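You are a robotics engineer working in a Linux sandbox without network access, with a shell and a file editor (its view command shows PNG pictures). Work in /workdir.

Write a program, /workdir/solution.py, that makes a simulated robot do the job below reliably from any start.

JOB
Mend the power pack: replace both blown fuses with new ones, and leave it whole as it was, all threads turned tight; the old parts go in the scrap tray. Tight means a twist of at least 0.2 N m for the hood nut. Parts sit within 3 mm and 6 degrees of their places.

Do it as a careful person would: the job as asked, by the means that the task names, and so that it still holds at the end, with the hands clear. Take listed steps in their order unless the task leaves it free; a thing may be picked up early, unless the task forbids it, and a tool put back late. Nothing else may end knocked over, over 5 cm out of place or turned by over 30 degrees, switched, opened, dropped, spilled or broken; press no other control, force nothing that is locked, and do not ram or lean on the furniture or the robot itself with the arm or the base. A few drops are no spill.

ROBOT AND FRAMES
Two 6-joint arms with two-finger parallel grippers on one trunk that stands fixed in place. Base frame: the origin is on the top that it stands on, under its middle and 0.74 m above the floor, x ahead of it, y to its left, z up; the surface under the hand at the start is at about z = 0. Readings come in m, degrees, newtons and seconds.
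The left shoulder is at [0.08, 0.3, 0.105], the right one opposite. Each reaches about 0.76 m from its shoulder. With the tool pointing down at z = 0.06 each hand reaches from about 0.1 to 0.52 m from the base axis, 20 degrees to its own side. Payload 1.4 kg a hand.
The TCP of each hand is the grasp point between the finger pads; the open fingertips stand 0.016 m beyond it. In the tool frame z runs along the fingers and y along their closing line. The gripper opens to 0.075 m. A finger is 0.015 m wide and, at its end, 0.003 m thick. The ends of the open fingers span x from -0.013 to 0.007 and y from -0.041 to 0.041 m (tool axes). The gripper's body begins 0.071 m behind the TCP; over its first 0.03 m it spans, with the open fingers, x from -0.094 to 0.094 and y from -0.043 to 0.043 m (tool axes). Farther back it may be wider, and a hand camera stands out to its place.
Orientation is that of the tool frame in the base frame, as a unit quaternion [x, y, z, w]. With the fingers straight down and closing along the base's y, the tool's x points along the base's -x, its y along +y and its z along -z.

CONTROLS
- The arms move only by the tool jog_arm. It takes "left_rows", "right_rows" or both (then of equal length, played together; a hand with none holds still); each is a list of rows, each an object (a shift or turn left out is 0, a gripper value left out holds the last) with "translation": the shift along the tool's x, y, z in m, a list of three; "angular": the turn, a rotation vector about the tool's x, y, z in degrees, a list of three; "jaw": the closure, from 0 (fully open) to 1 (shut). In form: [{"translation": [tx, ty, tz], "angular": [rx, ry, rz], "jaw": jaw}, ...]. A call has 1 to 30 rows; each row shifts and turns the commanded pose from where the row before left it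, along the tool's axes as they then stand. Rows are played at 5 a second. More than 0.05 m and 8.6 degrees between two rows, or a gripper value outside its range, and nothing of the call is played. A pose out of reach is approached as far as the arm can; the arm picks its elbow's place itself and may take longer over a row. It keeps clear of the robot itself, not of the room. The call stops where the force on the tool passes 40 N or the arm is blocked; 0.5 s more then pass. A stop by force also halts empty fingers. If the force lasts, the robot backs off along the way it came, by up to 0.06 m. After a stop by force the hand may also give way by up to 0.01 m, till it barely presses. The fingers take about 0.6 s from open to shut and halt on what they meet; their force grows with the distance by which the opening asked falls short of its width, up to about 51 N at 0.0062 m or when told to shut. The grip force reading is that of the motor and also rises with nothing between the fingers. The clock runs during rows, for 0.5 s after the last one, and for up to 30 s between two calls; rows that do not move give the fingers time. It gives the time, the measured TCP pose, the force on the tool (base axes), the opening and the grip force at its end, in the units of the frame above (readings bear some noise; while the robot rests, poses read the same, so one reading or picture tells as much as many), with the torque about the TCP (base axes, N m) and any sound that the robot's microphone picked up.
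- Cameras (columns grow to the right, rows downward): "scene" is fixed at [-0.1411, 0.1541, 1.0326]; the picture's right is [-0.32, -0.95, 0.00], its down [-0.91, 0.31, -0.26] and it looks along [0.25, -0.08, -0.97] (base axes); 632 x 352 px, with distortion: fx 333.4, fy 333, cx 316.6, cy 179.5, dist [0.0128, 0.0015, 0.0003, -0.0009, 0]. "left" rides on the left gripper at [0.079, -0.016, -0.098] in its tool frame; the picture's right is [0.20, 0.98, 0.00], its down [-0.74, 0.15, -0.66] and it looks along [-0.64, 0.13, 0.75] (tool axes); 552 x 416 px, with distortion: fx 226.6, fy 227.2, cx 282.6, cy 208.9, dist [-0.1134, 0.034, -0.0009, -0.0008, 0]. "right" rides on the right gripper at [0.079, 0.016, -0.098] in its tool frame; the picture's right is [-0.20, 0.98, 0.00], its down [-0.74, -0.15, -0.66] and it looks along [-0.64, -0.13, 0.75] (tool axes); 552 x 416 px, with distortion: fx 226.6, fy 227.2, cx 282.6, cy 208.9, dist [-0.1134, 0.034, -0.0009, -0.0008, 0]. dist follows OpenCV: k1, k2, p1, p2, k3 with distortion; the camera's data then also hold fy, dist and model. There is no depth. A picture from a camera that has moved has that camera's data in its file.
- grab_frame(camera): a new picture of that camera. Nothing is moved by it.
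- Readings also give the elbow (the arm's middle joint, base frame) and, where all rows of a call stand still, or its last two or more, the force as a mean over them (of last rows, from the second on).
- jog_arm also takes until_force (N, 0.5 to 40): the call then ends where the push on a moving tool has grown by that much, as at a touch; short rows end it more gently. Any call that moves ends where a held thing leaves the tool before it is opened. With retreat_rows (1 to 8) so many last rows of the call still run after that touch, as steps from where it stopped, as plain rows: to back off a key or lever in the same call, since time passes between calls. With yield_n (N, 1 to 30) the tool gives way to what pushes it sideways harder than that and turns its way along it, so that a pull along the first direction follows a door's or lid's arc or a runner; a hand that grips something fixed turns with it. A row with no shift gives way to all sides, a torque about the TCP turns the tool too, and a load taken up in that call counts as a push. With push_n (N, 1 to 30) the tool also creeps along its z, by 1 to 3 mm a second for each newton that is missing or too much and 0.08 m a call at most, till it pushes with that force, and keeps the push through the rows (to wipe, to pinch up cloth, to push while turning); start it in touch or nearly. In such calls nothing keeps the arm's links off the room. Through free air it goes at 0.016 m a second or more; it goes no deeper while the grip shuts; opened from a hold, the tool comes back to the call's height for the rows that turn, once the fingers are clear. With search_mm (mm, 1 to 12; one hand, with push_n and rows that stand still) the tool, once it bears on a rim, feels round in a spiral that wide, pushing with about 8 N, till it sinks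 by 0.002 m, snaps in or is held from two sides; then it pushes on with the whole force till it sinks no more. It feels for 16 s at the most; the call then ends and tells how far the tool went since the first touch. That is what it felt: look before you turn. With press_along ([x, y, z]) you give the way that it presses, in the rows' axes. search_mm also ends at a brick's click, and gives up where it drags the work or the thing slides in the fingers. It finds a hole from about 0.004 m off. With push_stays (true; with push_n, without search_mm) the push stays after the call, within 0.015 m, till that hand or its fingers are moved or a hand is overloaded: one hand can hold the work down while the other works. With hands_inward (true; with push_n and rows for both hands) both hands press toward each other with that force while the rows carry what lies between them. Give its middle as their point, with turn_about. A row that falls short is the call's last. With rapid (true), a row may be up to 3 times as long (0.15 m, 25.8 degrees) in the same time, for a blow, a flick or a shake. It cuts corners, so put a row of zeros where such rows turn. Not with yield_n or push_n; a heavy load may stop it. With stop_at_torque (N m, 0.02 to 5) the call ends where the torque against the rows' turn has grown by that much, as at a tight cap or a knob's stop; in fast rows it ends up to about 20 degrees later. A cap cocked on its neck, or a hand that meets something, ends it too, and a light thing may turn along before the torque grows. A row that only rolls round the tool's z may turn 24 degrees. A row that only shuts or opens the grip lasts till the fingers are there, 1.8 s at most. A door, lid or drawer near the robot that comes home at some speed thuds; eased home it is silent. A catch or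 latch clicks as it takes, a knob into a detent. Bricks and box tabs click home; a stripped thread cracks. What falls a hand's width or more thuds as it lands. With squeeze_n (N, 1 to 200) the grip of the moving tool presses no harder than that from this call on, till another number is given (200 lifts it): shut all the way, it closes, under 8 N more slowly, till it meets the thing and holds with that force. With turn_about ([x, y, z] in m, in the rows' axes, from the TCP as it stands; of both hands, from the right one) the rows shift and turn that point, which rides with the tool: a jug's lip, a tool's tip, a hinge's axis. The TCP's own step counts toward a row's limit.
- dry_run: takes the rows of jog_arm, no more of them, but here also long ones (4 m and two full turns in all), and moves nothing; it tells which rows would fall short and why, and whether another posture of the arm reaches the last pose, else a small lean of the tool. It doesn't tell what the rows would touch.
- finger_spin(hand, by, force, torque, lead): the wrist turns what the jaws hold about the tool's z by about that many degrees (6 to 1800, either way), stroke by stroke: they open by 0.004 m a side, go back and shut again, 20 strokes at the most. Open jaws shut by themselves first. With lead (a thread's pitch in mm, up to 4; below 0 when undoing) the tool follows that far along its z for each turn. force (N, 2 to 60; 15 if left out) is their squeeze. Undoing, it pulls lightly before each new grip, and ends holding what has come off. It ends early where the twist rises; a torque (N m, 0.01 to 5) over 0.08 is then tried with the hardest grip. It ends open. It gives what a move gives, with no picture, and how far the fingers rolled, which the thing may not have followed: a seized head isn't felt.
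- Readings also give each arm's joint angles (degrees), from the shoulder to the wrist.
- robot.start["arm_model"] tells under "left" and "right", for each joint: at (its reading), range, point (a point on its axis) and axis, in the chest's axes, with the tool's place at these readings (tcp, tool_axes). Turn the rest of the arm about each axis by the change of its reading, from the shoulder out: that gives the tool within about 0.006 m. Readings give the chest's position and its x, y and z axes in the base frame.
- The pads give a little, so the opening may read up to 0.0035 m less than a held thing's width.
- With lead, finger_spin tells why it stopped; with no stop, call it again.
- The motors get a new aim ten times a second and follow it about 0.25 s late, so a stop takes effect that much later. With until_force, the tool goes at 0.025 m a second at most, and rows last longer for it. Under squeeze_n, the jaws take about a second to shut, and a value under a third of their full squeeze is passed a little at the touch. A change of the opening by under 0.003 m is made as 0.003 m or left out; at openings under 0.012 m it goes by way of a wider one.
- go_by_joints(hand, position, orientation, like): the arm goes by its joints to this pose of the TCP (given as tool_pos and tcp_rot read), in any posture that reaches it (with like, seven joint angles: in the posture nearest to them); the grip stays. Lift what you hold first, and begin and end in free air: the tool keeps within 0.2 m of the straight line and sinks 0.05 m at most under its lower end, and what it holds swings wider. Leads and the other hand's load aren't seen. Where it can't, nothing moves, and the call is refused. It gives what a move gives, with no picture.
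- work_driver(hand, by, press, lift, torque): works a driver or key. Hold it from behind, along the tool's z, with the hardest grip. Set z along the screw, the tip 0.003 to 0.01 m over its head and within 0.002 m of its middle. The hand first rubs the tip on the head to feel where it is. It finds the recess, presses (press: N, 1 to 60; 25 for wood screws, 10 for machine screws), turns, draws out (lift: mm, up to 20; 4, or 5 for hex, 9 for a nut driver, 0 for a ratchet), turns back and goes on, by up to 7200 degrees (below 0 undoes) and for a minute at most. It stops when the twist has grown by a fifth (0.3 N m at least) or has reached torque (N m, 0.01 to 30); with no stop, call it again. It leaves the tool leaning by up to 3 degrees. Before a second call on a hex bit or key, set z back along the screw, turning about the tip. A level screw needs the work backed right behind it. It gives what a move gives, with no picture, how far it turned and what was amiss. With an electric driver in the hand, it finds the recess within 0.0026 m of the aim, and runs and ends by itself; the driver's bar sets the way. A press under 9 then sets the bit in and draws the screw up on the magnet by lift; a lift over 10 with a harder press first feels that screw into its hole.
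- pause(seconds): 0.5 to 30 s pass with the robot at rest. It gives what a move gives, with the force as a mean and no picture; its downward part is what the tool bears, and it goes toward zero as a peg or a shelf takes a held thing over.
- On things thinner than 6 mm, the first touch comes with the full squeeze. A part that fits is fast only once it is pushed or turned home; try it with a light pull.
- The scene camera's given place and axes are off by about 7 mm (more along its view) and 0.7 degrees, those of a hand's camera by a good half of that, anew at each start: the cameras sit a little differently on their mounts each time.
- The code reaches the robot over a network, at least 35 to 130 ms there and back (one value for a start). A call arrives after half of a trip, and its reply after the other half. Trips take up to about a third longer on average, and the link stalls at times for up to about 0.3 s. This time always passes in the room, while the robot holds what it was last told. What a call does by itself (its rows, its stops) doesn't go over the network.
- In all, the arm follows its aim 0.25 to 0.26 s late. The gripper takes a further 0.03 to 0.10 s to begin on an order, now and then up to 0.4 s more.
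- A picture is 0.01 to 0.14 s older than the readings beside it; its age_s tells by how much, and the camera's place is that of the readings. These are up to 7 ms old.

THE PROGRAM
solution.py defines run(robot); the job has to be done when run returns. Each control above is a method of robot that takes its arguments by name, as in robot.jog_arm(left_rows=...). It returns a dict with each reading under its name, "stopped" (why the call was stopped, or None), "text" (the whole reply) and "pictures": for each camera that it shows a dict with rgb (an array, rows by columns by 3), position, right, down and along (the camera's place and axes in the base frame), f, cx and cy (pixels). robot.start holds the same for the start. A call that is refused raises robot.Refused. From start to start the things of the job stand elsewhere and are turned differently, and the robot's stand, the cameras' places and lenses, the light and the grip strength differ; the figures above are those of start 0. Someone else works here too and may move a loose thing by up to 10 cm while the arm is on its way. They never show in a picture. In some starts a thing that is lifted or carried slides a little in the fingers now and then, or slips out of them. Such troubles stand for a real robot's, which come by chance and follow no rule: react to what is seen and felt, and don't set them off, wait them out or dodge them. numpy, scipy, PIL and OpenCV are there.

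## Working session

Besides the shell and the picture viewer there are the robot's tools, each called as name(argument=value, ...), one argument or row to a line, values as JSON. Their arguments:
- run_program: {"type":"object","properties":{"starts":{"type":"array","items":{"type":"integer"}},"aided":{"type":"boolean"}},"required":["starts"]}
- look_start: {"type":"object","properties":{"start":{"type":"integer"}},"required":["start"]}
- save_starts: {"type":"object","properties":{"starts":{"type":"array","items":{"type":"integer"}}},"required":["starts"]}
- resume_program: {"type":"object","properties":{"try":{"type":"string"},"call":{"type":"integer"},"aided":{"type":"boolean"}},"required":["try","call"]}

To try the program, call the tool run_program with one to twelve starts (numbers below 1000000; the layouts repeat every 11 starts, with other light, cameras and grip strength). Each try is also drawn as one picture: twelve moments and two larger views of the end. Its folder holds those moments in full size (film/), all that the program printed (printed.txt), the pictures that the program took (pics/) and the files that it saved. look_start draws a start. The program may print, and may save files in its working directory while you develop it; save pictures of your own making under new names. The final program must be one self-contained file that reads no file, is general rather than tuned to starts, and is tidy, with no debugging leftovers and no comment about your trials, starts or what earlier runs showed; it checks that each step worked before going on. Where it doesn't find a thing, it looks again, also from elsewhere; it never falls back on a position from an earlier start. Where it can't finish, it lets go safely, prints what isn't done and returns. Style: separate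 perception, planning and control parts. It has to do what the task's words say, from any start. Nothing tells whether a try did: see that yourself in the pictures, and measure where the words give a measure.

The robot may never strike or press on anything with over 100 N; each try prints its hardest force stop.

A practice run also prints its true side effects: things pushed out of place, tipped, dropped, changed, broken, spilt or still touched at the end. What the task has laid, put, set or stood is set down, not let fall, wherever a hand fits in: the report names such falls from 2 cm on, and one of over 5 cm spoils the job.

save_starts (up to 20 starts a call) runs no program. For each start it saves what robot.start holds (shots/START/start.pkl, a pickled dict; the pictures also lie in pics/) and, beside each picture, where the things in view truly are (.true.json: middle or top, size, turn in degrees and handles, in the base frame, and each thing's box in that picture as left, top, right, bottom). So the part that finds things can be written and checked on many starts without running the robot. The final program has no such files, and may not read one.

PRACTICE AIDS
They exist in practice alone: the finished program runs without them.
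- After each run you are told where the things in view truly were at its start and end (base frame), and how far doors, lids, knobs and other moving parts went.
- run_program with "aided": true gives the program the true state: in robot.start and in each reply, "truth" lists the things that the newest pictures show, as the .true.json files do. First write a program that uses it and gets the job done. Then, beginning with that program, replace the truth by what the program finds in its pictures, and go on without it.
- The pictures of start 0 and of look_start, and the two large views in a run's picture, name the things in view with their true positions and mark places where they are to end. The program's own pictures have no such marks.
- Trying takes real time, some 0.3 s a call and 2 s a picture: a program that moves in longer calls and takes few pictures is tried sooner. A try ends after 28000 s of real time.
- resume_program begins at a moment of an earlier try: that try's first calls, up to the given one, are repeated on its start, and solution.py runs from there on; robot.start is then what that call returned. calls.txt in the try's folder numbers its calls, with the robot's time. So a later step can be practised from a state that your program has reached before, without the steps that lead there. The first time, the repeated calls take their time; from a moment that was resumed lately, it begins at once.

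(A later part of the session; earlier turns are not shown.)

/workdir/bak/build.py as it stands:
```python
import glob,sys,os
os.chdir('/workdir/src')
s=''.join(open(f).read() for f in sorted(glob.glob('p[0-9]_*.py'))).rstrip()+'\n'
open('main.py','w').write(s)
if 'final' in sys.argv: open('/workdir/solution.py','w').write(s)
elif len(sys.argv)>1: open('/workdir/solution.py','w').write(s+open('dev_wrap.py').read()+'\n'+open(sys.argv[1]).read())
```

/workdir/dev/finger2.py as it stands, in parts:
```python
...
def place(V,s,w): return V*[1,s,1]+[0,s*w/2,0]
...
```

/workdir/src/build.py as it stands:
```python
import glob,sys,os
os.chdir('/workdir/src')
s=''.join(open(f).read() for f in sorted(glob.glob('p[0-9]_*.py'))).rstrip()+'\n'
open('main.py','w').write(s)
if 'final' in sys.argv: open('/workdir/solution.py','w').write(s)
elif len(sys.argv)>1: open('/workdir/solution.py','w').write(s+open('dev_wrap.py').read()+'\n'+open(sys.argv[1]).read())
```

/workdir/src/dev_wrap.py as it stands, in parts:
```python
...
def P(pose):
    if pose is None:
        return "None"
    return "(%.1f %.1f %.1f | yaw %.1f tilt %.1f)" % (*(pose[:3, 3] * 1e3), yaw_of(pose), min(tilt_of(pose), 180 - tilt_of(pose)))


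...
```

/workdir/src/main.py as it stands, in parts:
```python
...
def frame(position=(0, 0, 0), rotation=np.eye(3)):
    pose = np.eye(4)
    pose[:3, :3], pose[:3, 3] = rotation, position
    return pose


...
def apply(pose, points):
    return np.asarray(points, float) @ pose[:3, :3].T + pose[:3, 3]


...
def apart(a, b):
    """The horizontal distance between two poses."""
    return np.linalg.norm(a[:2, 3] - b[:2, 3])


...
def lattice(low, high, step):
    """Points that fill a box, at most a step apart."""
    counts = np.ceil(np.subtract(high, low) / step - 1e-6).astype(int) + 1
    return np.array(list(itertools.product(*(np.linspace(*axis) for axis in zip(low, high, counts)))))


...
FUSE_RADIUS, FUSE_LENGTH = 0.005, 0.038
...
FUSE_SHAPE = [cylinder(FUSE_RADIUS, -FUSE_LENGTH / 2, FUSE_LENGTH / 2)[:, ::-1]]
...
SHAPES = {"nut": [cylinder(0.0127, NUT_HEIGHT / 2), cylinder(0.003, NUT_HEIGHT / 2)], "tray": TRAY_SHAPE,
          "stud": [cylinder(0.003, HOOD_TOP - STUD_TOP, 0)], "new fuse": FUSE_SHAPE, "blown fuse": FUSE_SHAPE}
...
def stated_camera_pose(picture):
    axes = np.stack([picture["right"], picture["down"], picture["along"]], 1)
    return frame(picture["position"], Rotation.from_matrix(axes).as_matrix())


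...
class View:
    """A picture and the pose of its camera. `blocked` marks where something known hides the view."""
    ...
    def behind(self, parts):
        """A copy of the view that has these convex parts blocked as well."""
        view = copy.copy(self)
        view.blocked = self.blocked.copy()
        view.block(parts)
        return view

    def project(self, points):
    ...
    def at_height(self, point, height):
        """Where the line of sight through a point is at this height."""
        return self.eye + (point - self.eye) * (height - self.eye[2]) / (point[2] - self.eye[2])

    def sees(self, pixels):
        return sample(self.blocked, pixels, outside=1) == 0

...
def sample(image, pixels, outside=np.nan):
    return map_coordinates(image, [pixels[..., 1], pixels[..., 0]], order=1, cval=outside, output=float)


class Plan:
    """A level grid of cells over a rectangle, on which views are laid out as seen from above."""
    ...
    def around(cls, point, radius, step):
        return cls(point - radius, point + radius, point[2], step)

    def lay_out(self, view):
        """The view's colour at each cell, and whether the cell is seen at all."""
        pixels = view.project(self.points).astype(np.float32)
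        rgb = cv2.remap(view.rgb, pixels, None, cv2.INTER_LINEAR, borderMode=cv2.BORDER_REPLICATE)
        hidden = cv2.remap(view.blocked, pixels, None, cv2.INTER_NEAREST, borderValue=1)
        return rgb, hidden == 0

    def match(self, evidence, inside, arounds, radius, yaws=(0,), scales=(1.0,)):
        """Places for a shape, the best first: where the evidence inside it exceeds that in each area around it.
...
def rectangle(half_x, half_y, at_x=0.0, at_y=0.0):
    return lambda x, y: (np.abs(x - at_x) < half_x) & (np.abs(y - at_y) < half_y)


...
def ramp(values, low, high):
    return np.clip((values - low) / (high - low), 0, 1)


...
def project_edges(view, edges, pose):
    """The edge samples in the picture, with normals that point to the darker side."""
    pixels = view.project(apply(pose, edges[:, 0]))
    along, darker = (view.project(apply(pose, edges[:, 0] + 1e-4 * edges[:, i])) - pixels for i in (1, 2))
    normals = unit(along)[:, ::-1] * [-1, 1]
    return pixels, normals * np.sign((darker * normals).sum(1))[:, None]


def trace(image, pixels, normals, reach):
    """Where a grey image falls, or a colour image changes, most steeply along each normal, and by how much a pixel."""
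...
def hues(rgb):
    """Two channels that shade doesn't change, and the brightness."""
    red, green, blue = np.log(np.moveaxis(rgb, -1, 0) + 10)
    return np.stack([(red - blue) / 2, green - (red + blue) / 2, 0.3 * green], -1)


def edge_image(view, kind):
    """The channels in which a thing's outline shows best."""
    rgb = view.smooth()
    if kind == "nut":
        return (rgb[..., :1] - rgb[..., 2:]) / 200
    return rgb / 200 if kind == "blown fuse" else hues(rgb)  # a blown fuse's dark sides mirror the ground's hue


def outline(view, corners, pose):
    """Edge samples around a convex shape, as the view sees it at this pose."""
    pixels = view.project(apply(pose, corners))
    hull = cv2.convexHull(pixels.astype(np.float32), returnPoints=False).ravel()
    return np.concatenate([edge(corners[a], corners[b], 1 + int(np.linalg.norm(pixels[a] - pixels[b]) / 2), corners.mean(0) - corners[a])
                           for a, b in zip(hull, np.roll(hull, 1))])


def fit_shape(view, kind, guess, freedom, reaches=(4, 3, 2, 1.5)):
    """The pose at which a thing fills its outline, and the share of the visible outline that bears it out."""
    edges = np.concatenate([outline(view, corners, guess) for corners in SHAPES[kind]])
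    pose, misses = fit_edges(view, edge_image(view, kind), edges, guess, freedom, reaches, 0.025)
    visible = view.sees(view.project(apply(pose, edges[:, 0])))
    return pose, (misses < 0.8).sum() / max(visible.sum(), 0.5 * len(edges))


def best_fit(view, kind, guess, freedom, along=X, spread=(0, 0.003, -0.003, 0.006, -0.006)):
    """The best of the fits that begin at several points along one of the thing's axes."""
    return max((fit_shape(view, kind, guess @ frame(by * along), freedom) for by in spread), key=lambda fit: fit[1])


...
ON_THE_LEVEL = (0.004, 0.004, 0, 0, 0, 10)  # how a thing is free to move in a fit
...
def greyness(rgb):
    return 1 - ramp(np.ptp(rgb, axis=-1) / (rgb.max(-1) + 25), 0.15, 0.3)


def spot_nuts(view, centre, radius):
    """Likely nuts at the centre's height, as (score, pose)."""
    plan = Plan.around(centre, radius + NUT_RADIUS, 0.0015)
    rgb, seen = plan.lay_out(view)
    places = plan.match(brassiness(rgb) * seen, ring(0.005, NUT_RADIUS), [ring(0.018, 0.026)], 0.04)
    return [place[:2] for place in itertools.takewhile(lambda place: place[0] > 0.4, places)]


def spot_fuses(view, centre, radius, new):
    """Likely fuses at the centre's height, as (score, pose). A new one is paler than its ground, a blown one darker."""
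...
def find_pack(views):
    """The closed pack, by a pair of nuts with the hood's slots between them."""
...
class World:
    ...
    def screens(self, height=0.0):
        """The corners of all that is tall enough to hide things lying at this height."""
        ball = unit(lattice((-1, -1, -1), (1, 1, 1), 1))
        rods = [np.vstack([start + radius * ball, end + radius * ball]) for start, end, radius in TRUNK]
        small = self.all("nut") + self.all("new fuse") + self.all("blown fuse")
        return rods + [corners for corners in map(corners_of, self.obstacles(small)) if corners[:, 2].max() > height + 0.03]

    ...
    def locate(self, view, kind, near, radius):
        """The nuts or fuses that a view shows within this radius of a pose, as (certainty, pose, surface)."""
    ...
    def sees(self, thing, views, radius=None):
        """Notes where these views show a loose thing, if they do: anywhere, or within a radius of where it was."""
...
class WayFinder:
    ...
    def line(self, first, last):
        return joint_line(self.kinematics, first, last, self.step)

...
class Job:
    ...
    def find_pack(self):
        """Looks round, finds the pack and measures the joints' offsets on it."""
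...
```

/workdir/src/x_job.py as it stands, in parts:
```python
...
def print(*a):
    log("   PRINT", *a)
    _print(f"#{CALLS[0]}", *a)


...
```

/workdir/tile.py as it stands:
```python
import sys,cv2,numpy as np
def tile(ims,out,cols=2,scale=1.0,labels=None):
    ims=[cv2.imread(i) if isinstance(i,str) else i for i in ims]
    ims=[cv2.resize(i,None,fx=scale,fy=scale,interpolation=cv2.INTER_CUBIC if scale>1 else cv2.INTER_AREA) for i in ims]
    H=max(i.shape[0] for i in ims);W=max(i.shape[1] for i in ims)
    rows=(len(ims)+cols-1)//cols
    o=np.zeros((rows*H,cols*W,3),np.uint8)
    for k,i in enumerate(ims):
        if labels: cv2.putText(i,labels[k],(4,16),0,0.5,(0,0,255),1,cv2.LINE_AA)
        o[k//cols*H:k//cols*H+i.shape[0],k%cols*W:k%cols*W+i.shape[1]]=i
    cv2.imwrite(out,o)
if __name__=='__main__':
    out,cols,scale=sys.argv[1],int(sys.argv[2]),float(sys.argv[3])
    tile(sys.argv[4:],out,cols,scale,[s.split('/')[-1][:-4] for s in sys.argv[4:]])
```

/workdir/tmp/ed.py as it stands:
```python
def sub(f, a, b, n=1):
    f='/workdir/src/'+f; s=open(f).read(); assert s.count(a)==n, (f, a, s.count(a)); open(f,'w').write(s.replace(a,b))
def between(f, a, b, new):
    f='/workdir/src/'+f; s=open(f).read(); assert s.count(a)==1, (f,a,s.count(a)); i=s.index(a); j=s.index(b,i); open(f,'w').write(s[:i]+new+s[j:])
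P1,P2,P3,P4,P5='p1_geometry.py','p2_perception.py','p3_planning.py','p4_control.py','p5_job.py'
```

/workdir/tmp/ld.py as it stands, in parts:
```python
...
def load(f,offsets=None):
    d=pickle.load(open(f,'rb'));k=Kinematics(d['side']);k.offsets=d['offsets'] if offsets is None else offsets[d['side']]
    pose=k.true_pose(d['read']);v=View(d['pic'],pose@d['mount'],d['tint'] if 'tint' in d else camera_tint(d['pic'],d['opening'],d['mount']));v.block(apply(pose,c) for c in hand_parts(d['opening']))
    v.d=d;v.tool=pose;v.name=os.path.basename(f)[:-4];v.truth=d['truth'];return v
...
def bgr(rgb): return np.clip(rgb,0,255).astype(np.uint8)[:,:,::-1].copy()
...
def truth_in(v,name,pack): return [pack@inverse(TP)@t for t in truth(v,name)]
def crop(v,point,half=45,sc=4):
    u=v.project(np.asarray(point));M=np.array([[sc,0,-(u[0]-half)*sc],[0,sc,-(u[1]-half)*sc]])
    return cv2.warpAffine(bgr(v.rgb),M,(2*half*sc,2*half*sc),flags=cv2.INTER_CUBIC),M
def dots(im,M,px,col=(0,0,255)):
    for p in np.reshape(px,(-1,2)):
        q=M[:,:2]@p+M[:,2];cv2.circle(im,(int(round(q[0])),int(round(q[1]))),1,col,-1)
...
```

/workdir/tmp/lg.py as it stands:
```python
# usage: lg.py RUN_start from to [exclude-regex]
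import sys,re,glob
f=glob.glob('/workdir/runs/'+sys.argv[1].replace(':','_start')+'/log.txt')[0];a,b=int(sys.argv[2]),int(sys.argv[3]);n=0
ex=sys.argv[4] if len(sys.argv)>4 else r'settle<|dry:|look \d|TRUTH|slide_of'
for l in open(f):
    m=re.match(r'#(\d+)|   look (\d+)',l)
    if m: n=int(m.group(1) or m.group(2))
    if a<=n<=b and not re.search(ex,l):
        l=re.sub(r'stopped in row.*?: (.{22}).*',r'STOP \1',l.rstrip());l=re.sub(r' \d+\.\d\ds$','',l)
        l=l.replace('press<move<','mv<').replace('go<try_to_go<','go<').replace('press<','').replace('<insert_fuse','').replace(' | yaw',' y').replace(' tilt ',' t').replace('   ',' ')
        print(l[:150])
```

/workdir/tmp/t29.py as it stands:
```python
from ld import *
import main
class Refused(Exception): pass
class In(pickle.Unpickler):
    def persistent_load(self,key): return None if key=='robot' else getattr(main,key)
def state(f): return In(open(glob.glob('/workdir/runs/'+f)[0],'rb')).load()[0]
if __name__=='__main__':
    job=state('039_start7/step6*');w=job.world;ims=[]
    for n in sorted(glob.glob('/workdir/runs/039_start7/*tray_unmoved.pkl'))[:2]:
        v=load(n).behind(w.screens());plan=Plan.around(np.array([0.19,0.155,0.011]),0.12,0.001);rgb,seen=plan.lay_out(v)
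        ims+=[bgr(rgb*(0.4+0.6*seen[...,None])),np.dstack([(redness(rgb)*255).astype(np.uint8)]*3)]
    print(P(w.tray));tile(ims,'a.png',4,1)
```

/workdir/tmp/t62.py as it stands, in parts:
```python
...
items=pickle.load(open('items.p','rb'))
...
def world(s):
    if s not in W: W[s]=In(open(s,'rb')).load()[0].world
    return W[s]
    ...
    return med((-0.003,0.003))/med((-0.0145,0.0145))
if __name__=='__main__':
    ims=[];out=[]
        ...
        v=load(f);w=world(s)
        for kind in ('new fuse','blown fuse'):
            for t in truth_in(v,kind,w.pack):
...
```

View /workdir/tmp/a.png

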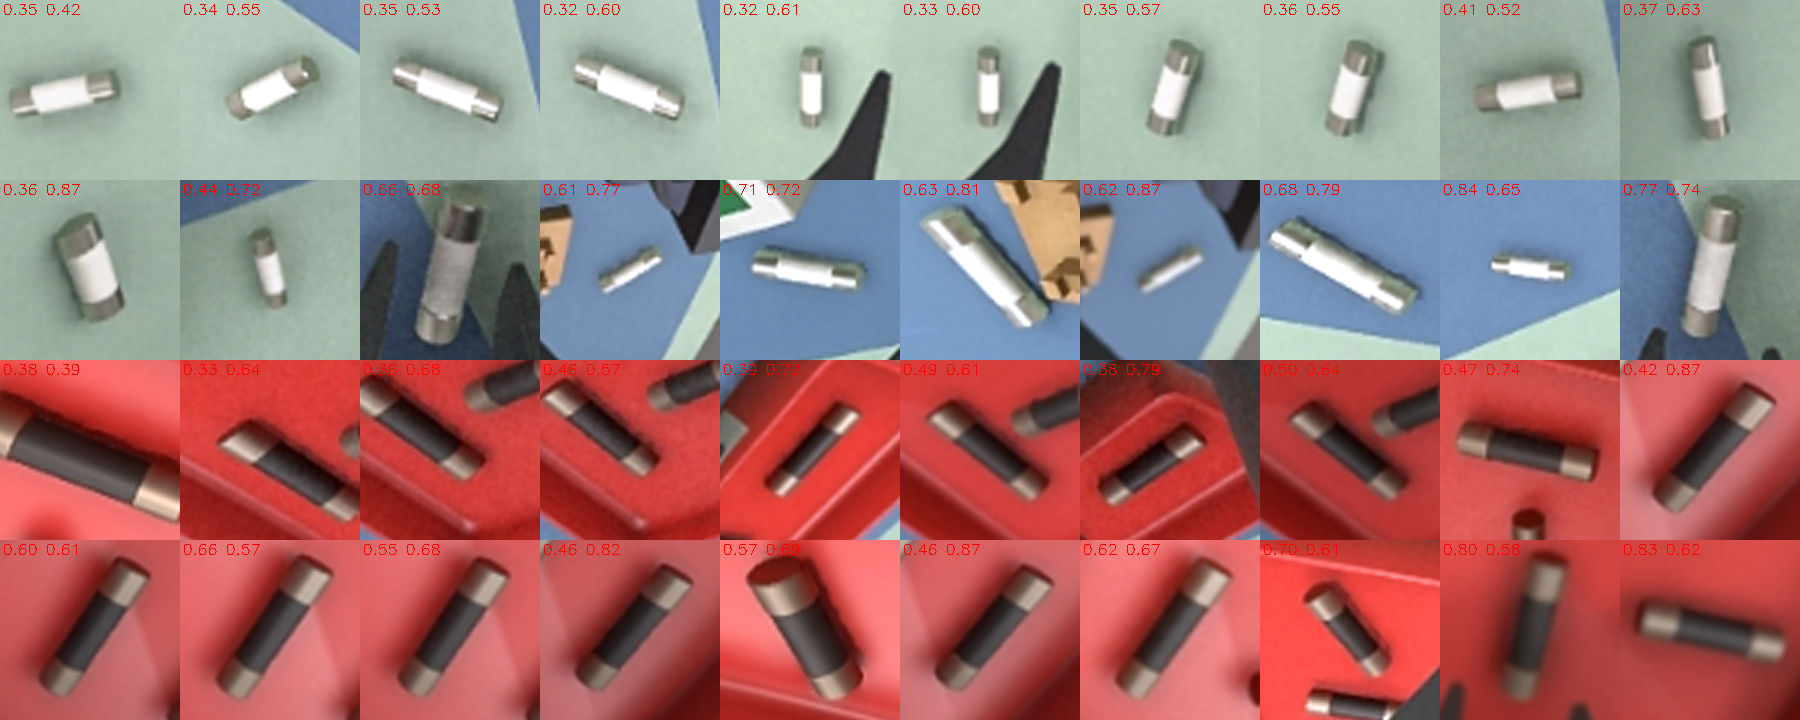

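```bash
cd /workdir/tmp; cat > t64.py <<'E'
from t62 import *
import main
out=pickle.load(open('o62.p','rb'))
R=sorted([o for o in out if o[0]=='new fuse'],key=lambda o:o[2])[:8]
ims=[]
for kind,sc,sh,bc,d,f,t in R:
    v=load(f);sp=spot_fuses(v,t[:3,3],0.012,True);p,sh=best_fit(v,kind,sp[0][1],ON_THE_LEVEL)
    im,M=crop(v,p[:3,3],28,8);e=outline(v,FUSE_SHAPE[0],p);px,n=project_edges(v,e,p);fd,st=trace(edge_image(v,kind),px,n,1.5)
    dots(im,M,px,(255,0,0));dots(im,M,fd[st>0.025]);print(f[-30:],P(p),sh,np.percentile(st,(10,30,50,90)));ims.append(im)
tile(ims,'a.png',4,1)
E
python3 t64.py
```

```text
s/045_start31/410_l_search.pkl (331.0 239.3 5.0 | yaw 1.0 tilt 0.0) 0.42424242424242425 [0.0051 0.0069 0.04   0.0715]
s/045_start29/278_l_search.pkl (317.1 258.6 5.0 | yaw -0.2 tilt 0.0) 0.5151515151515151 [0.0283 0.035  0.0516 0.0748]
s/045_start24/415_l_search.pkl (318.2 259.1 5.0 | yaw 149.9 tilt 0.0) 0.5294117647058824 [0.     0.0402 0.0609 0.0889]
s/045_start24/366_l_search.pkl (315.7 262.1 5.0 | yaw 152.2 tilt 0.0) 0.55 [0.0251 0.0446 0.054  0.0774]
s/045_start31/361_l_search.pkl (335.0 243.1 5.0 | yaw -5.5 tilt 0.0) 0.55 [0.     0.0463 0.0555 0.0888]
s/045_start31/324_l_search.pkl (336.2 242.0 5.0 | yaw -4.3 tilt 0.0) 0.5666666666666667 [0.     0.0416 0.054  0.0866]
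s/045_start31/401_l_search.pkl (340.4 242.1 5.0 | yaw 2.4 tilt 0.0) 0.5535714285714286 [0.0148 0.0427 0.0493 0.0799]
s/045_start24/310_l_search.pkl (319.4 258.1 5.0 | yaw 147.4 tilt 0.0) 0.6029411764705882 [0.     0.0351 0.057  0.0783]
```

View /workdir/tmp/a.png

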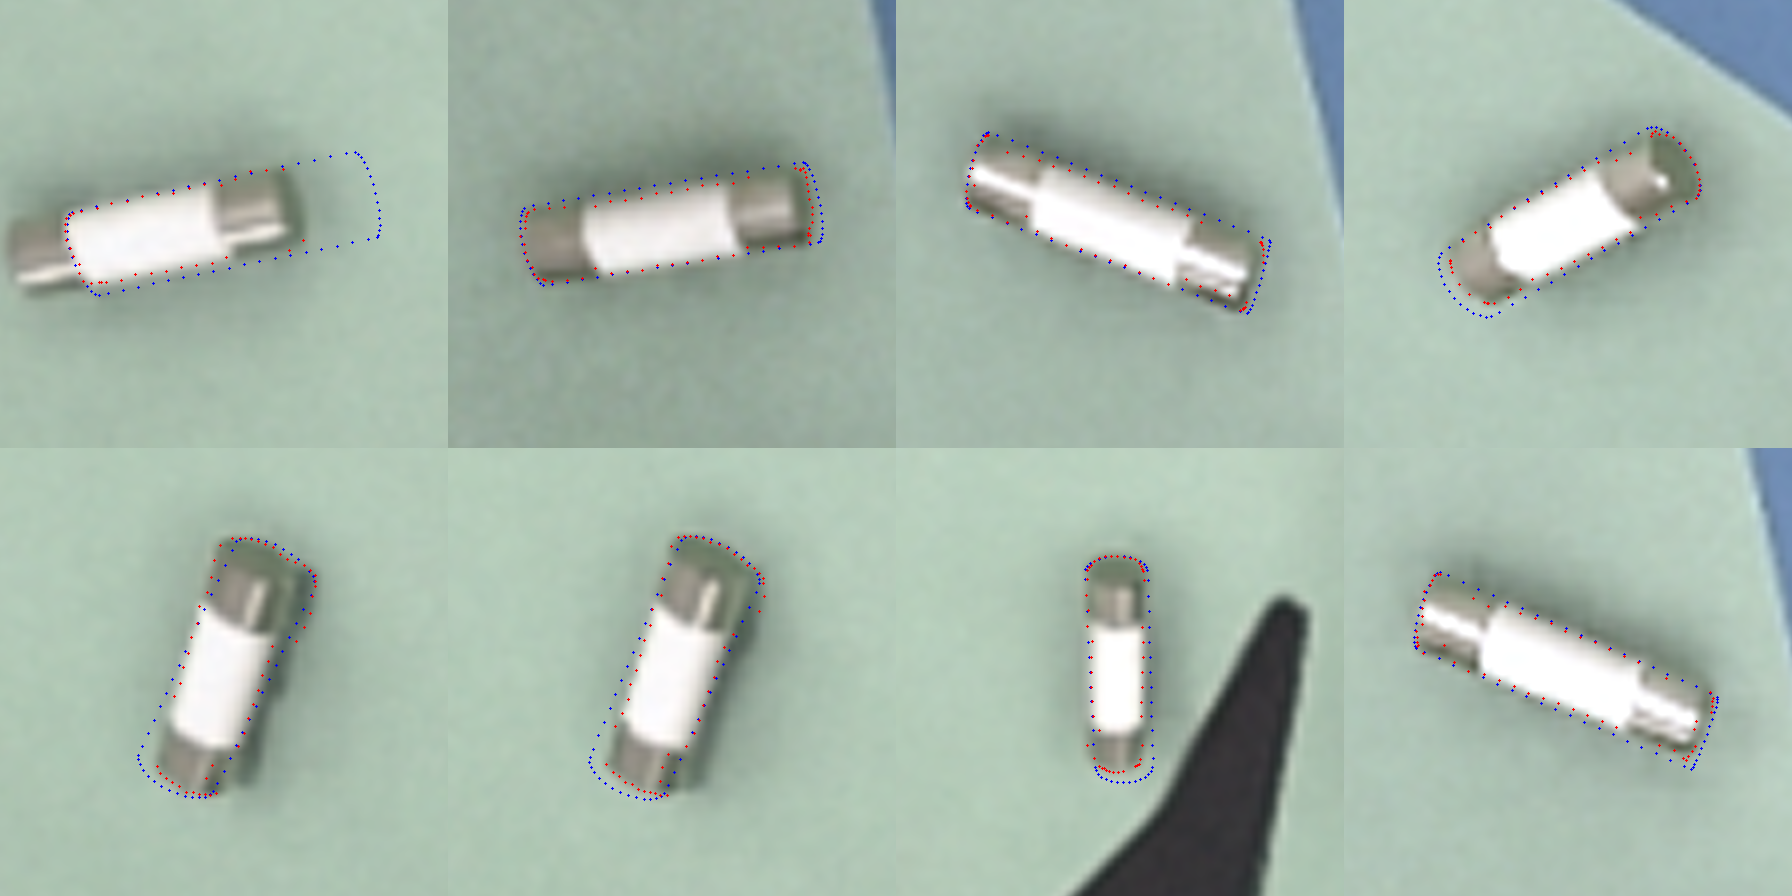

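```bash
cd /workdir/src; cp p?_*.py ../bak/; PYTHONPATH=/workdir/tmp python3 - <<'E'
from ed import *
between(P2,'def greyness(rgb):','def spot_nuts','')
between(P2,'def spot_fuses(','def find_pack(views)','''def spot_fuses(view, centre, radius):
    """Likely fuses at the centre's height, as (score, pose). They are greyer than their ground."""
    plan = Plan.around(centre, radius + FUSE_LENGTH / 2, 0.0015)
    rgb, seen = plan.lay_out(view)
    ground = cv2.medianBlur(rgb.astype(np.uint8), 31).astype(np.float32)
    colour, ground_colour = (np.linalg.norm(hues(image)[..., :2] - (0.025, 0), axis=-1) for image in (rgb, ground))
    evidence = np.where(seen, ramp(1 - colour / np.maximum(ground_colour, 0.08), 0.25, 0.6), 0.2)
    flanks = [rectangle(0.016, 0.002, 0, side * 0.0095) for side in (1, -1)]
    ends = [rectangle(0.003, 0.005, side * 0.027) for side in (1, -1)]
    places = plan.match(evidence, rectangle(0.019, 0.004), flanks + ends, 0.036, range(0, 180, 10))
    return [place[:2] for place in itertools.takewhile(lambda place: place[0] > 0.3, places)]


def fuse_kind(view, pose):
    """A new fuse has a body that is brighter than its ground, a blown one a much darker one."""
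    body = lattice((-0.006, -0.002, 0), (0.006, 0.002, 0), 0.001)
    ground = lattice((-0.02, -0.015, 0), (0.02, 0.015, 0), (0.002, 1, 1))
    body, ground = (np.median(sample(view.rgb.max(2), view.project(apply(pose, points)), 0)) for points in (body, ground))
    return "new fuse" if body > 1.05 * ground else "blown fuse" if body < 0.7 * ground else None


def find_small(view, kind, centre, radius):
    """The nuts or fuses that lie at the centre's height, as (certainty, pose)."""
    if kind == "nut":
        fits = [(score, *fit_shape(view, kind, pose, ON_THE_LEVEL)) for score, pose in spot_nuts(view, centre, radius)[:6]]
    else:
        spotted = [(score, pose) for score, pose in spot_fuses(view, centre, radius) if fuse_kind(view, pose) == kind]
        fits = [(score, *best_fit(view, kind, pose, ON_THE_LEVEL, spread=(0, 0.003, -0.003))) for score, pose in spotted[:6]]
    return [(score * share, pose) for score, pose, share in fits]


''')
E
python3 build.py; cd ../tmp; cat > t65.py <<'E'
from t62 import *
import main
from multiprocessing import Pool
cv2.setNumThreads(1)
def shares(view,kind,pose):
    edges = np.concatenate([outline(view, corners, pose) for corners in SHAPES[kind]])
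    px,n=project_edges(view,edges,pose);fd,st=trace(edge_image(view,kind),px,n,1.5);m=np.abs(((fd-px)*n).sum(1));ok=(st>0.025)&view.sees(fd)
    return [((m<t)&ok).sum()/max(view.sees(px).sum(),0.5*len(edges)) for t in (0.8,1.1,1.4)]
def one(it):
    f,s=it;v=load(f);w=world(s);res=[]
    for kind in ('new fuse','blown fuse'):
        allT=truth_in(v,kind,w.pack)
        T=[t for t in allT if t[2,3]<0.025 and apart(t,v.pose)<0.28 and v.behind(w.screens(t[2,3])).sees(v.project(apply(t,FUSE_SHAPE[0]))).mean()==1]
        found=w.locate(v,kind,v.pose,0.28)
        for c,p,sf in found:
            d=min([apart(frame(v.at_height(p[:3,3],t[2,3])),t) for t in allT]+[1])
            vb=v.behind(w.screens(p[2,3]-0.005));sh=shares(vb,kind,p)
            res.append((kind,'hit' if d<0.02 else 'false',c,sh,f,p,sf))
        for t in T:
            if not any(apart(frame(v.at_height(p[:3,3],t[2,3])),t)<0.02 for c,p,sf in found): res.append((kind,'miss',0,[0,0,0],f,t,None))
    return res
if __name__=='__main__':
    with Pool(2) as P_: res=sum(P_.map(one,items[::int(sys.argv[1])],4),[])
    pickle.dump(res,open('o65.p','wb'))
E
cat > t66.py <<'E'
from t62 import *
res=pickle.load(open('o65.p','rb'));ims=[]
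for kind in ('new fuse','blown fuse'):
    for what in ('hit','false','miss'):
        R=sorted([r for r in res if r[0]==kind and r[1]==what],key=lambda r:r[2] if what=='hit' else -r[2])
        print(kind,what,len(R),np.array([r[2] for r in R[:14]]).round(2))
        for r in R[:10]:
            im=crop(load(r[4]),r[5][:3,3],30,3)[0];cv2.putText(im,'%s %.2f'%(what,r[2]),(2,14),0,0.5,(0,255,255),1);cv2.putText(im,'%.2f %.2f %.2f'%tuple(r[3]),(2,174),0,0.5,(0,255,255),1);ims.append(im)
        ims+=[np.zeros((180,180,3),np.uint8)]*(-len(ims)%10)
tile(ims,'a.png',10,1)
E
export OMP_NUM_THREADS=1 OPENBLAS_NUM_THREADS=1; time python3 t65.py 2; python3 t66.py
```

```text
Still running in the background as job /tmp/bash_jobs.1000/691bd5dce751 (pid 9160).
```

```bash
cd /workdir/tmp; python3 lg.py 045:25 255 280; echo; python3 lg.py 045:29 270 308
```

```text
#255 l touch 3 (-24.9 180.3 20.6 y-137 t20.1) lag 0.0 0.6 -11.2 / -0.2 Fz -0.6 Tz 0.01 w23.6 g0 STOP the force on the tool 
#256 l touch 3 (-24.4 180.8 20.5 y-137 t20.2) lag -0.5 0.1 -11.1 / -0.2 Fz -0.8 Tz -0.02 w23.6 g0 STOP the force on the tool 
 touch -> 4.0
#257 l move 1 (-23.9 181.6 24.9 y-137 t20.1) lag -0.3 0.5 1.6 / 0.1 Fz -0.7 Tz 0.05 w23.6 g0
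#260 l touch 4 (-25.1 181.3 20.4 y-137 t20.0) lag 0.7 0.7 -6.9 / 0.3 Fz 0.3 Tz 0.02 w23.6 g0 STOP the force on the tool 
 touch -> -0.1
#261 l grip<take_hold<pick_up 1 (-26.0 181.1 19.9 y-137 t19.8) lag 0.9 0.2 0.5 / -0.1 Fz 0.5 Tz 0.04 w8.8 g52
 best_fit new fuse moved [-0.4 -0.  -0. ] 0.56
#263 l move 4 (-34.4 171.5 57.2 y-137 t19.8) lag -1.5 0.5 0.3 / 0.1 Fz -0.7 Tz -0.03 w8.8 g52
#266 l go<set_down 35 (207.9 376.3 92.9 y61 t17.9) lag 1.4 -0.6 -29.7 / -1.2 Fz 26.6 Tz 0.11 w8.8 g52
#267 l move 5 (203.6 373.6 97.2 y62 t18.2) lag -2.0 -12.3 -69.0 / -1.3 Fz 3.1 Tz -0.03 w8.8 g52 STOP the force on the tool 
 PRINT Trying to fit the first new fuse: the left hand met something.
#268 l move 9 (208.0 376.0 152.0 y59 t10.7) lag -4.4 -2.6 7.8 / 0.5 Fz -1.5 Tz -0.04 w8.8 g52
#269 r stop_pressing<get_clear<attempt 1 (255.6 -351.3 158.7 y-15 t0.5) lag -1.3 -0.5 0.4 / 0.1 Fz 1.0 Tz -0.07 w75.0 g0
#271 l go<set_down 3 (212.8 380.5 92.5 y60 t16.2) lag -3.3 -4.7 -29.3 / -0.4 Fz 25.9 Tz 0.07 w8.8 g52
#272 l move 5 (208.3 379.3 96.7 y61 t16.6) lag -6.6 -18.0 -68.5 / -0.8 Fz 0.8 Tz 0.02 w8.8 g52 STOP the force on the tool 
 PRINT Trying to fit the first new fuse: the left hand met something.
#273 l move 9 (212.1 381.4 151.9 y59 t10.9) lag -3.8 -2.3 7.6 / 0.2 Fz -1.5 Tz 0.03 w8.8 g52
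#274 r stop_pressing<get_clear<attempt 1 (256.9 -350.8 158.6 y-15 t0.7) lag -1.3 -0.5 0.0 / 0.0 Fz 2.2 Tz 0.06 w75.0 g0
#276 l go<set_down 4 (214.0 381.1 92.1 y60 t15.8) lag -4.5 -5.4 -29.0 / -0.5 Fz 26.9 Tz 0.06 w8.8 g52
#277 l move 5 (210.6 379.7 95.8 y61 t15.6) lag -8.8 -18.4 -67.7 / -0.8 Fz 1.1 Tz 0.02 w8.8 g51 STOP the force on the tool 
 PRINT Trying to fit the first new fuse: the left hand met something.
 time 441.6
 PRINT FAILED 8 fit the first new fuse

#271 l go<search 4 (295.3 128.7 159.5 y-36 t0.1) lag -0.7 0.8 0.5 / -0.2 Fz -1.9 Tz -0.01 w20.7 g0
 sees new fuse False None (318.2 260.8 5.0 y -179.6 t0.0)
#274 l go<search 12 (229.2 388.8 160.8 y28 t0.1) lag -1.4 0.5 -0.8 / 0.4 Fz 2.0 Tz 0.01 w20.7 g0
 sees new fuse False None (318.2 260.8 5.0 y -179.6 t0.0)
#277 l go<search 7 (251.4 287.3 161.3 y71 t0.1) lag -1.9 -0.5 -1.3 / -0.1 Fz 1.1 Tz -0.03 w20.7 g0
 sees new fuse False None (318.2 260.8 5.0 y -179.6 t0.0)
#280 l go<search 5 (213.7 187.4 160.4 y39 t0.5) lag 0.1 1.0 -0.4 / -0.3 Fz 1.2 Tz -0.01 w20.7 g0
 sees new fuse False None (318.2 260.8 5.0 y -179.6 t0.0)
#283 l go<search 14 (132.1 123.6 159.3 y-68 t0.2) lag -1.0 0.3 0.8 / -0.5 Fz -0.7 Tz -0.01 w20.7 g0
 sees new fuse False None (318.2 260.8 5.0 y -179.6 t0.0)
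#286 l go<search 14 (294.5 129.5 159.6 y38 t0.5) lag 0.1 0.1 0.5 / 0.5 Fz -0.9 Tz -0.03 w20.7 g0
 sees new fuse False None (318.2 260.8 5.0 y -179.6 t0.0)
#289 l go<search 13 (206.2 48.1 159.7 y-59 t0.2) lag -1.2 0.7 0.3 / -0.5 Fz -2.2 Tz 0.03 w20.7 g0
 sees new fuse False None (318.2 260.8 5.0 y -179.6 t0.0)
#292 l go<search 22 (228.7 386.6 159.7 y102 t0.2) lag -1.0 2.8 0.3 / 0.7 Fz 0.7 Tz -0.02 w20.7 g0
 sees new fuse False None (318.2 260.8 5.0 y -179.6 t0.0)
#295 l go<search 7 (155.6 462.2 159.6 y60 t0.1) lag -0.7 2.4 0.4 / -0.4 Fz -0.8 Tz 0.03 w20.7 g0
 sees new fuse True table (60.1 458.7 5.0 y 178.7 t0.0)
#298 l go<approach 16 (116.7 470.0 137.9 y155 t13.7) lag -56.2 -8.6 -74.1 / 23.3 Fz 1.1 Tz 0.04 w23.7 g0 STOP the force on the tool 
 PRINT Trying to fit the first new fuse: the left hand was stopped on its way.
#299 l move 3 (111.0 473.6 153.5 y155 t12.1) lag 5.6 -3.8 6.5 / -0.2 Fz -1.2 Tz 0.04 w23.7 g0
#300 r stop_pressing<get_clear<attempt 1 (256.3 -354.1 161.9 y-14 t1.1) lag -0.8 1.1 -0.6 / -0.3 Fz -2.1 Tz -0.05 w75.0 g0
#302 l go<approach 4 (95.2 475.2 134.5 y174 t13.7) lag -33.5 -14.1 -71.3 / 5.0 Fz -2.0 Tz -0.05 w23.4 g0 STOP the force on the tool 
 PRINT Trying to fit the first new fuse: the left hand was stopped on its way.
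#303 l move 4 (95.1 476.1 158.4 y171 t12.4) lag -0.1 -1.0 1.8 / 2.1 Fz -1.0 Tz -0.04 w23.7 g0
#304 r stop_pressing<get_clear<attempt 1 (256.6 -354.9 162.4 y-14 t1.3) lag -0.3 0.8 -0.5 / -0.5 Fz 1.7 Tz 0.03 w75.0 g0
#306 l go<approach 4 (88.0 472.7 137.5 y176 t11.0) lag -26.3 -11.8 -73.9 / 3.1 Fz 3.2 Tz 0.0 w23.7 g0 STOP the force on the tool 
 PRINT Trying to fit the first new fuse: the left hand was stopped on its way.
 time 508.2
 PRINT FAILED 8 fit the first new fuse
```

```bash
cd /workdir/runs; ls 045_start25 | grep -v pkl; ls 045_start25/film; grep -n "^2[67][0-9]" 045_start25/calls.txt | cut -c1-200 | sed -n 5,12p; grep -A3 "^#266" 045_start25/log.txt | cut -c1-400;  grep  "^#298" 045_start29/log.txt | cut -c1-400; cd ../tmp; python3 - <<'E'
from t29 import *
ims=[cv2.imread(sorted(glob.glob('/workdir/runs/045_start%d/film/*'%s))[i]) for s in (25,29) for i in (-2,-1)]
print([i.shape for i in ims]);tile(ims,'b.png',2,1)
E
```

```text
calls.txt
film
film.png
log.txt
pics
printed.txt
solution.py
step0_0.p
step1_6.p
step2_58.p
step3_58.p
step4_117.p
step5_183.p
step6_204.p
step7_226.p
step8_243.p
00_0s.png
01_19s.png
02_42s.png
03_60s.png
04_110s.png
05_137s.png
06_174s.png
07_206s.png
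08_258s.png
09_309s.png
10_386s.png
11_442s.png
264:264 420.3 s dry_run
265:265 426.9 s jog_arm
266:266 428.4 s jog_arm
267:267 429.5 s jog_arm
268:268 431.8 s jog_arm
269:269 432.6 s jog_arm
270:270 433.3 s dry_run
271:271 434.4 s jog_arm
#266 l go<try_to_go<set_down 35 (207.9 376.3 92.9 y61 t17.9) lag 1.4 -0.6 -29.7 / -1.2 Fz 26.6 Tz 0.11 w8.8 g52  
#267 l press<press<move 5 (203.6 373.6 97.2 y62 t18.2) lag -2.0 -12.3 -69.0 / -1.3 Fz 3.1 Tz -0.03 w8.8 g52 stopped in row 3 (left hand): the force on the tool passed its limit at 50 N (the readings are from after the stop); the commanded pose is now the measured one 
   PRINT Trying to fit the first new fuse: the left hand met something.
#268 l press<press<move 9 (208.0 376.0 152.0 y59 t10.7) lag -4.4 -2.6 7.8 / 0.5 Fz -1.5 Tz -0.04 w8.8 g52  
#298 l go<try_to_go<approach 16 (116.7 470.0 137.9 y155 t13.7) lag -56.2 -8.6 -74.1 / 23.3 Fz 1.1 Tz 0.04 w23.7 g0 stopped in row 15 (left hand): the force on the tool passed its limit at 43 N (the readings are from after the stop); the commanded pose is now the measured one 
[(400, 640, 3), (400, 640, 3), (400, 640, 3), (400, 640, 3)]
```

View /workdir/tmp/b.png

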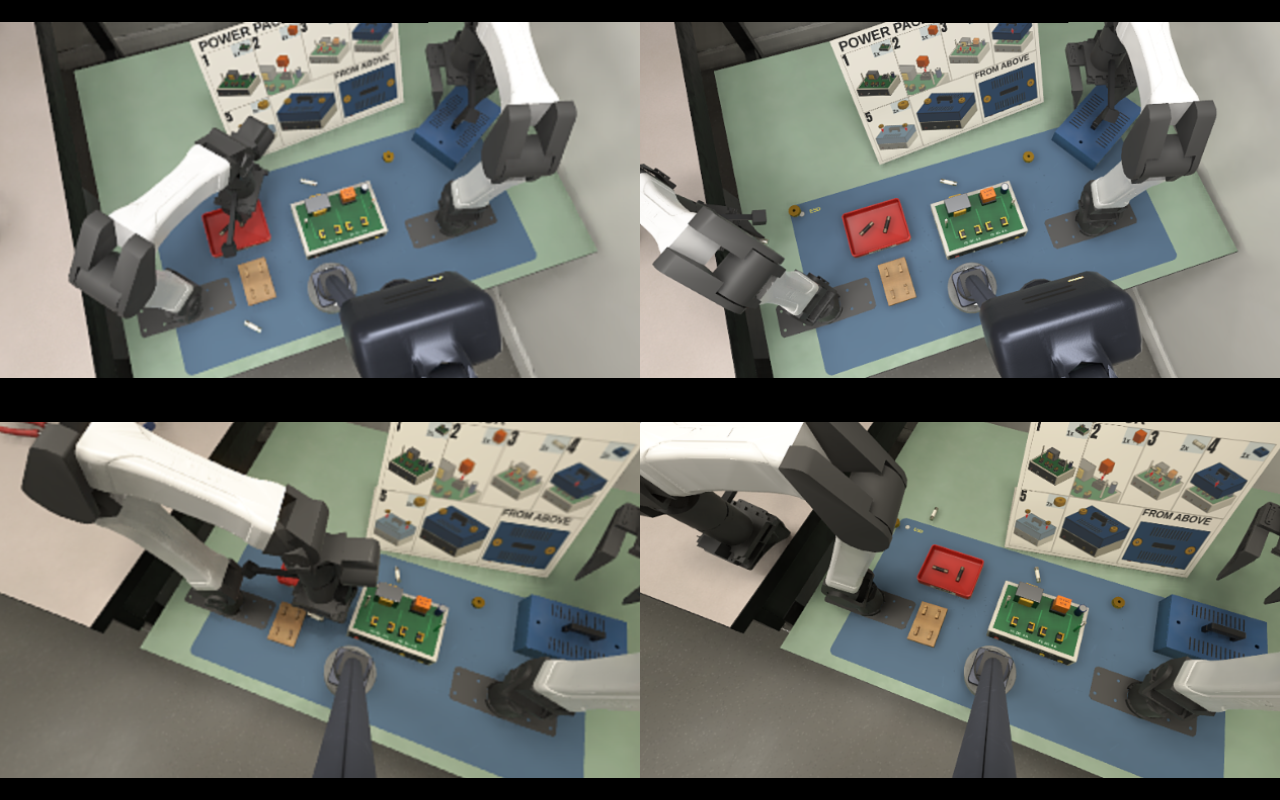

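```bash
cd /workdir/tmp; ls ../shots/0/pics; python3 - <<'E'
from ld import *
ims=[]
for s in range(0,33):
    im=cv2.imread('/workdir/shots/%d/pics/000_scene.png'%s)
    if im is None: print(s);continue
    im=cv2.resize(im,(380,212),interpolation=cv2.INTER_AREA);cv2.putText(im,str(s),(4,20),0,0.7,(0,0,255),2);ims.append(im)
tile(ims[:25],'b.png',5,1)
E
cat /tmp/bash_jobs.1000/691bd5dce751/stdout
```

```text
000_left.json
000_left.png
000_left.true.json
000_right.json
000_right.png
000_right.true.json
000_scene.json
000_scene.png
000_scene.true.json
```

View /workdir/tmp/b.png

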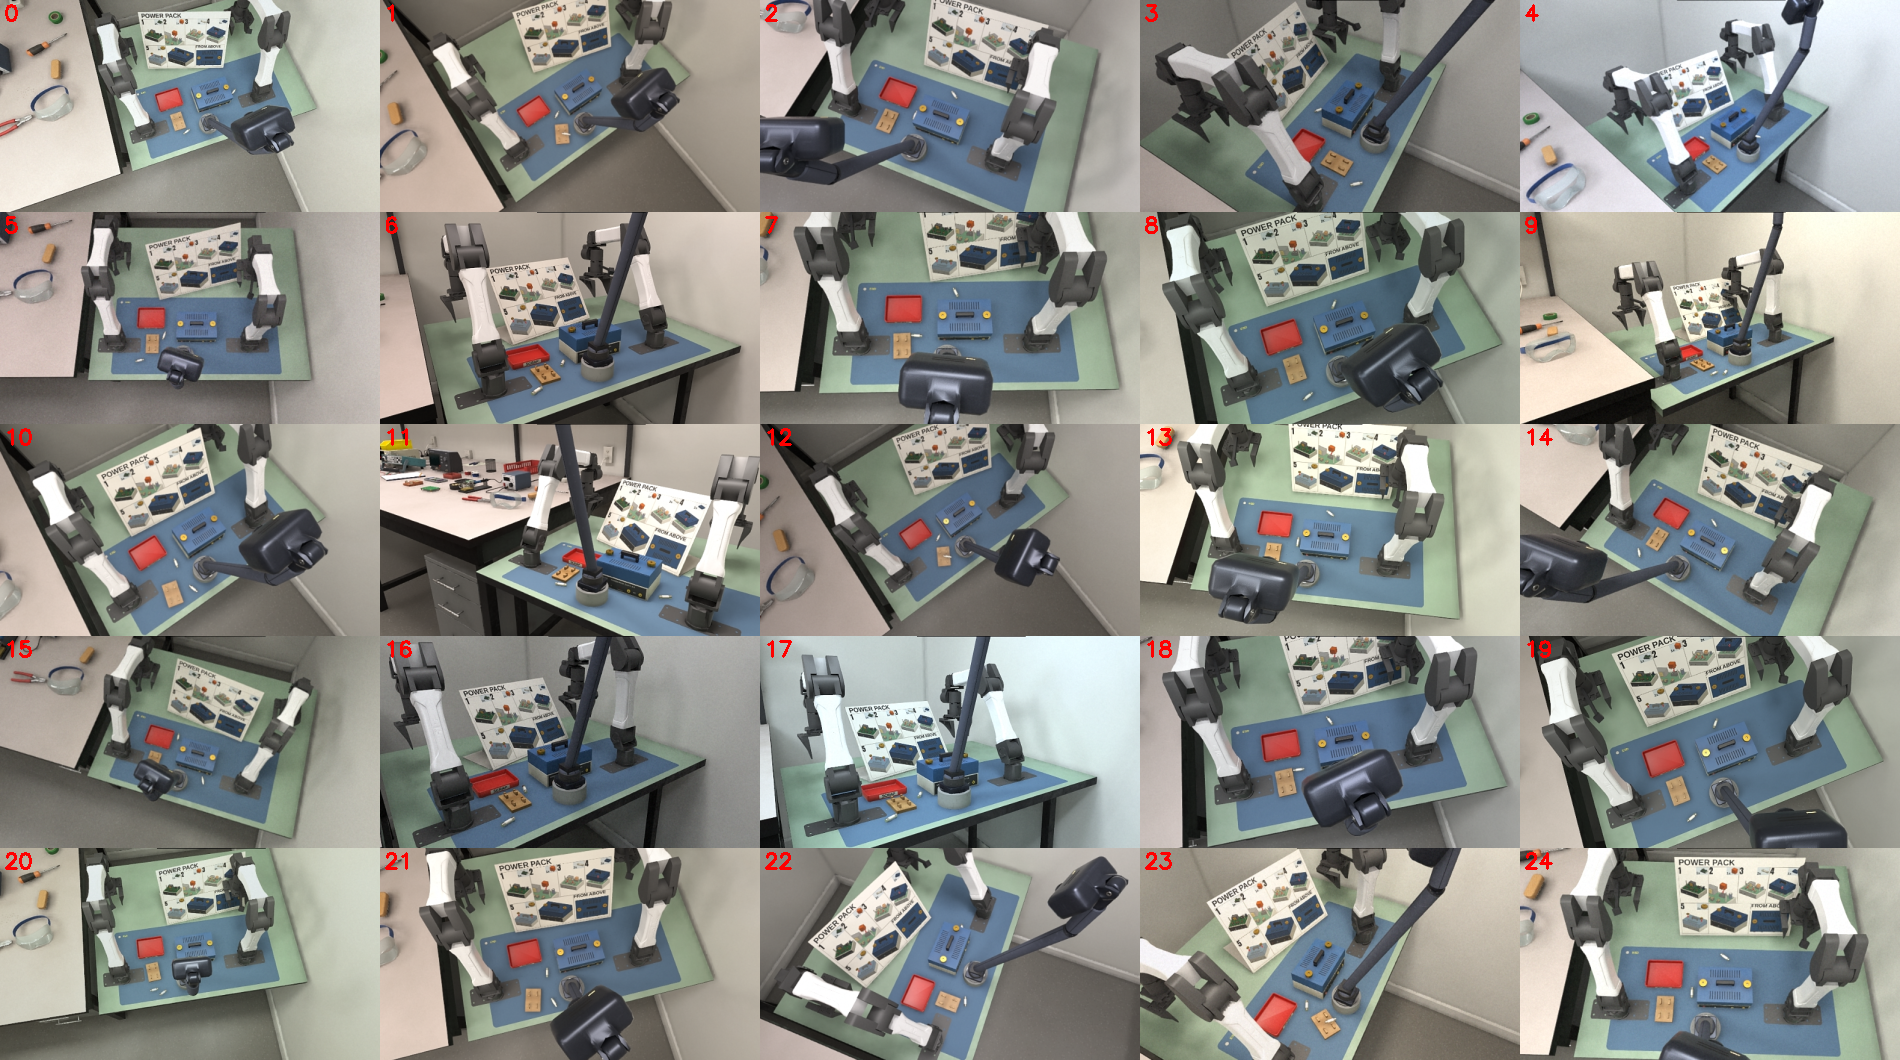

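```bash
cd /workdir/tmp; python3 - <<'E'
from ld import *
ims=[]
for h in (0.0,0.14):
  for s in (0,5,20,12,15):
    st=pickle.load(open('/workdir/shots/%d/start.pkl'%s,'rb'));pic=st['pictures']['scene'];v=View(pic,stated_camera_pose(pic))
    plan=Plan((-0.3,-0.75),(0.75,0.75),h,0.002);rgb,seen=plan.lay_out(v);im=bgr(rgb*seen[...,None])
    for y in np.arange(-0.7,0.71,0.1): cv2.line(im,(0,int((y+0.75)/0.002)),(600,int((y+0.75)/0.002)),(0,0,255) if abs(abs(y)-0.5)<0.01 else (0,200,255),1)
    for x in (0,0.5): cv2.line(im,(int((x+0.3)/0.002),0),(int((x+0.3)/0.002),800),(0,0,255),1)
    ims.append(cv2.resize(np.ascontiguousarray(im.transpose(1,0,2)[::-1,::-1]),None,fx=0.7,fy=0.7,interpolation=cv2.INTER_AREA))
ims=[ims[i] for i in (0,1,2,3,4,4,5,6,7,8,9)]
tile(ims,'b.png',3,1)
E
cat /tmp/bash_jobs.1000/691bd5dce751/stdout
```

```text
(no output)
```

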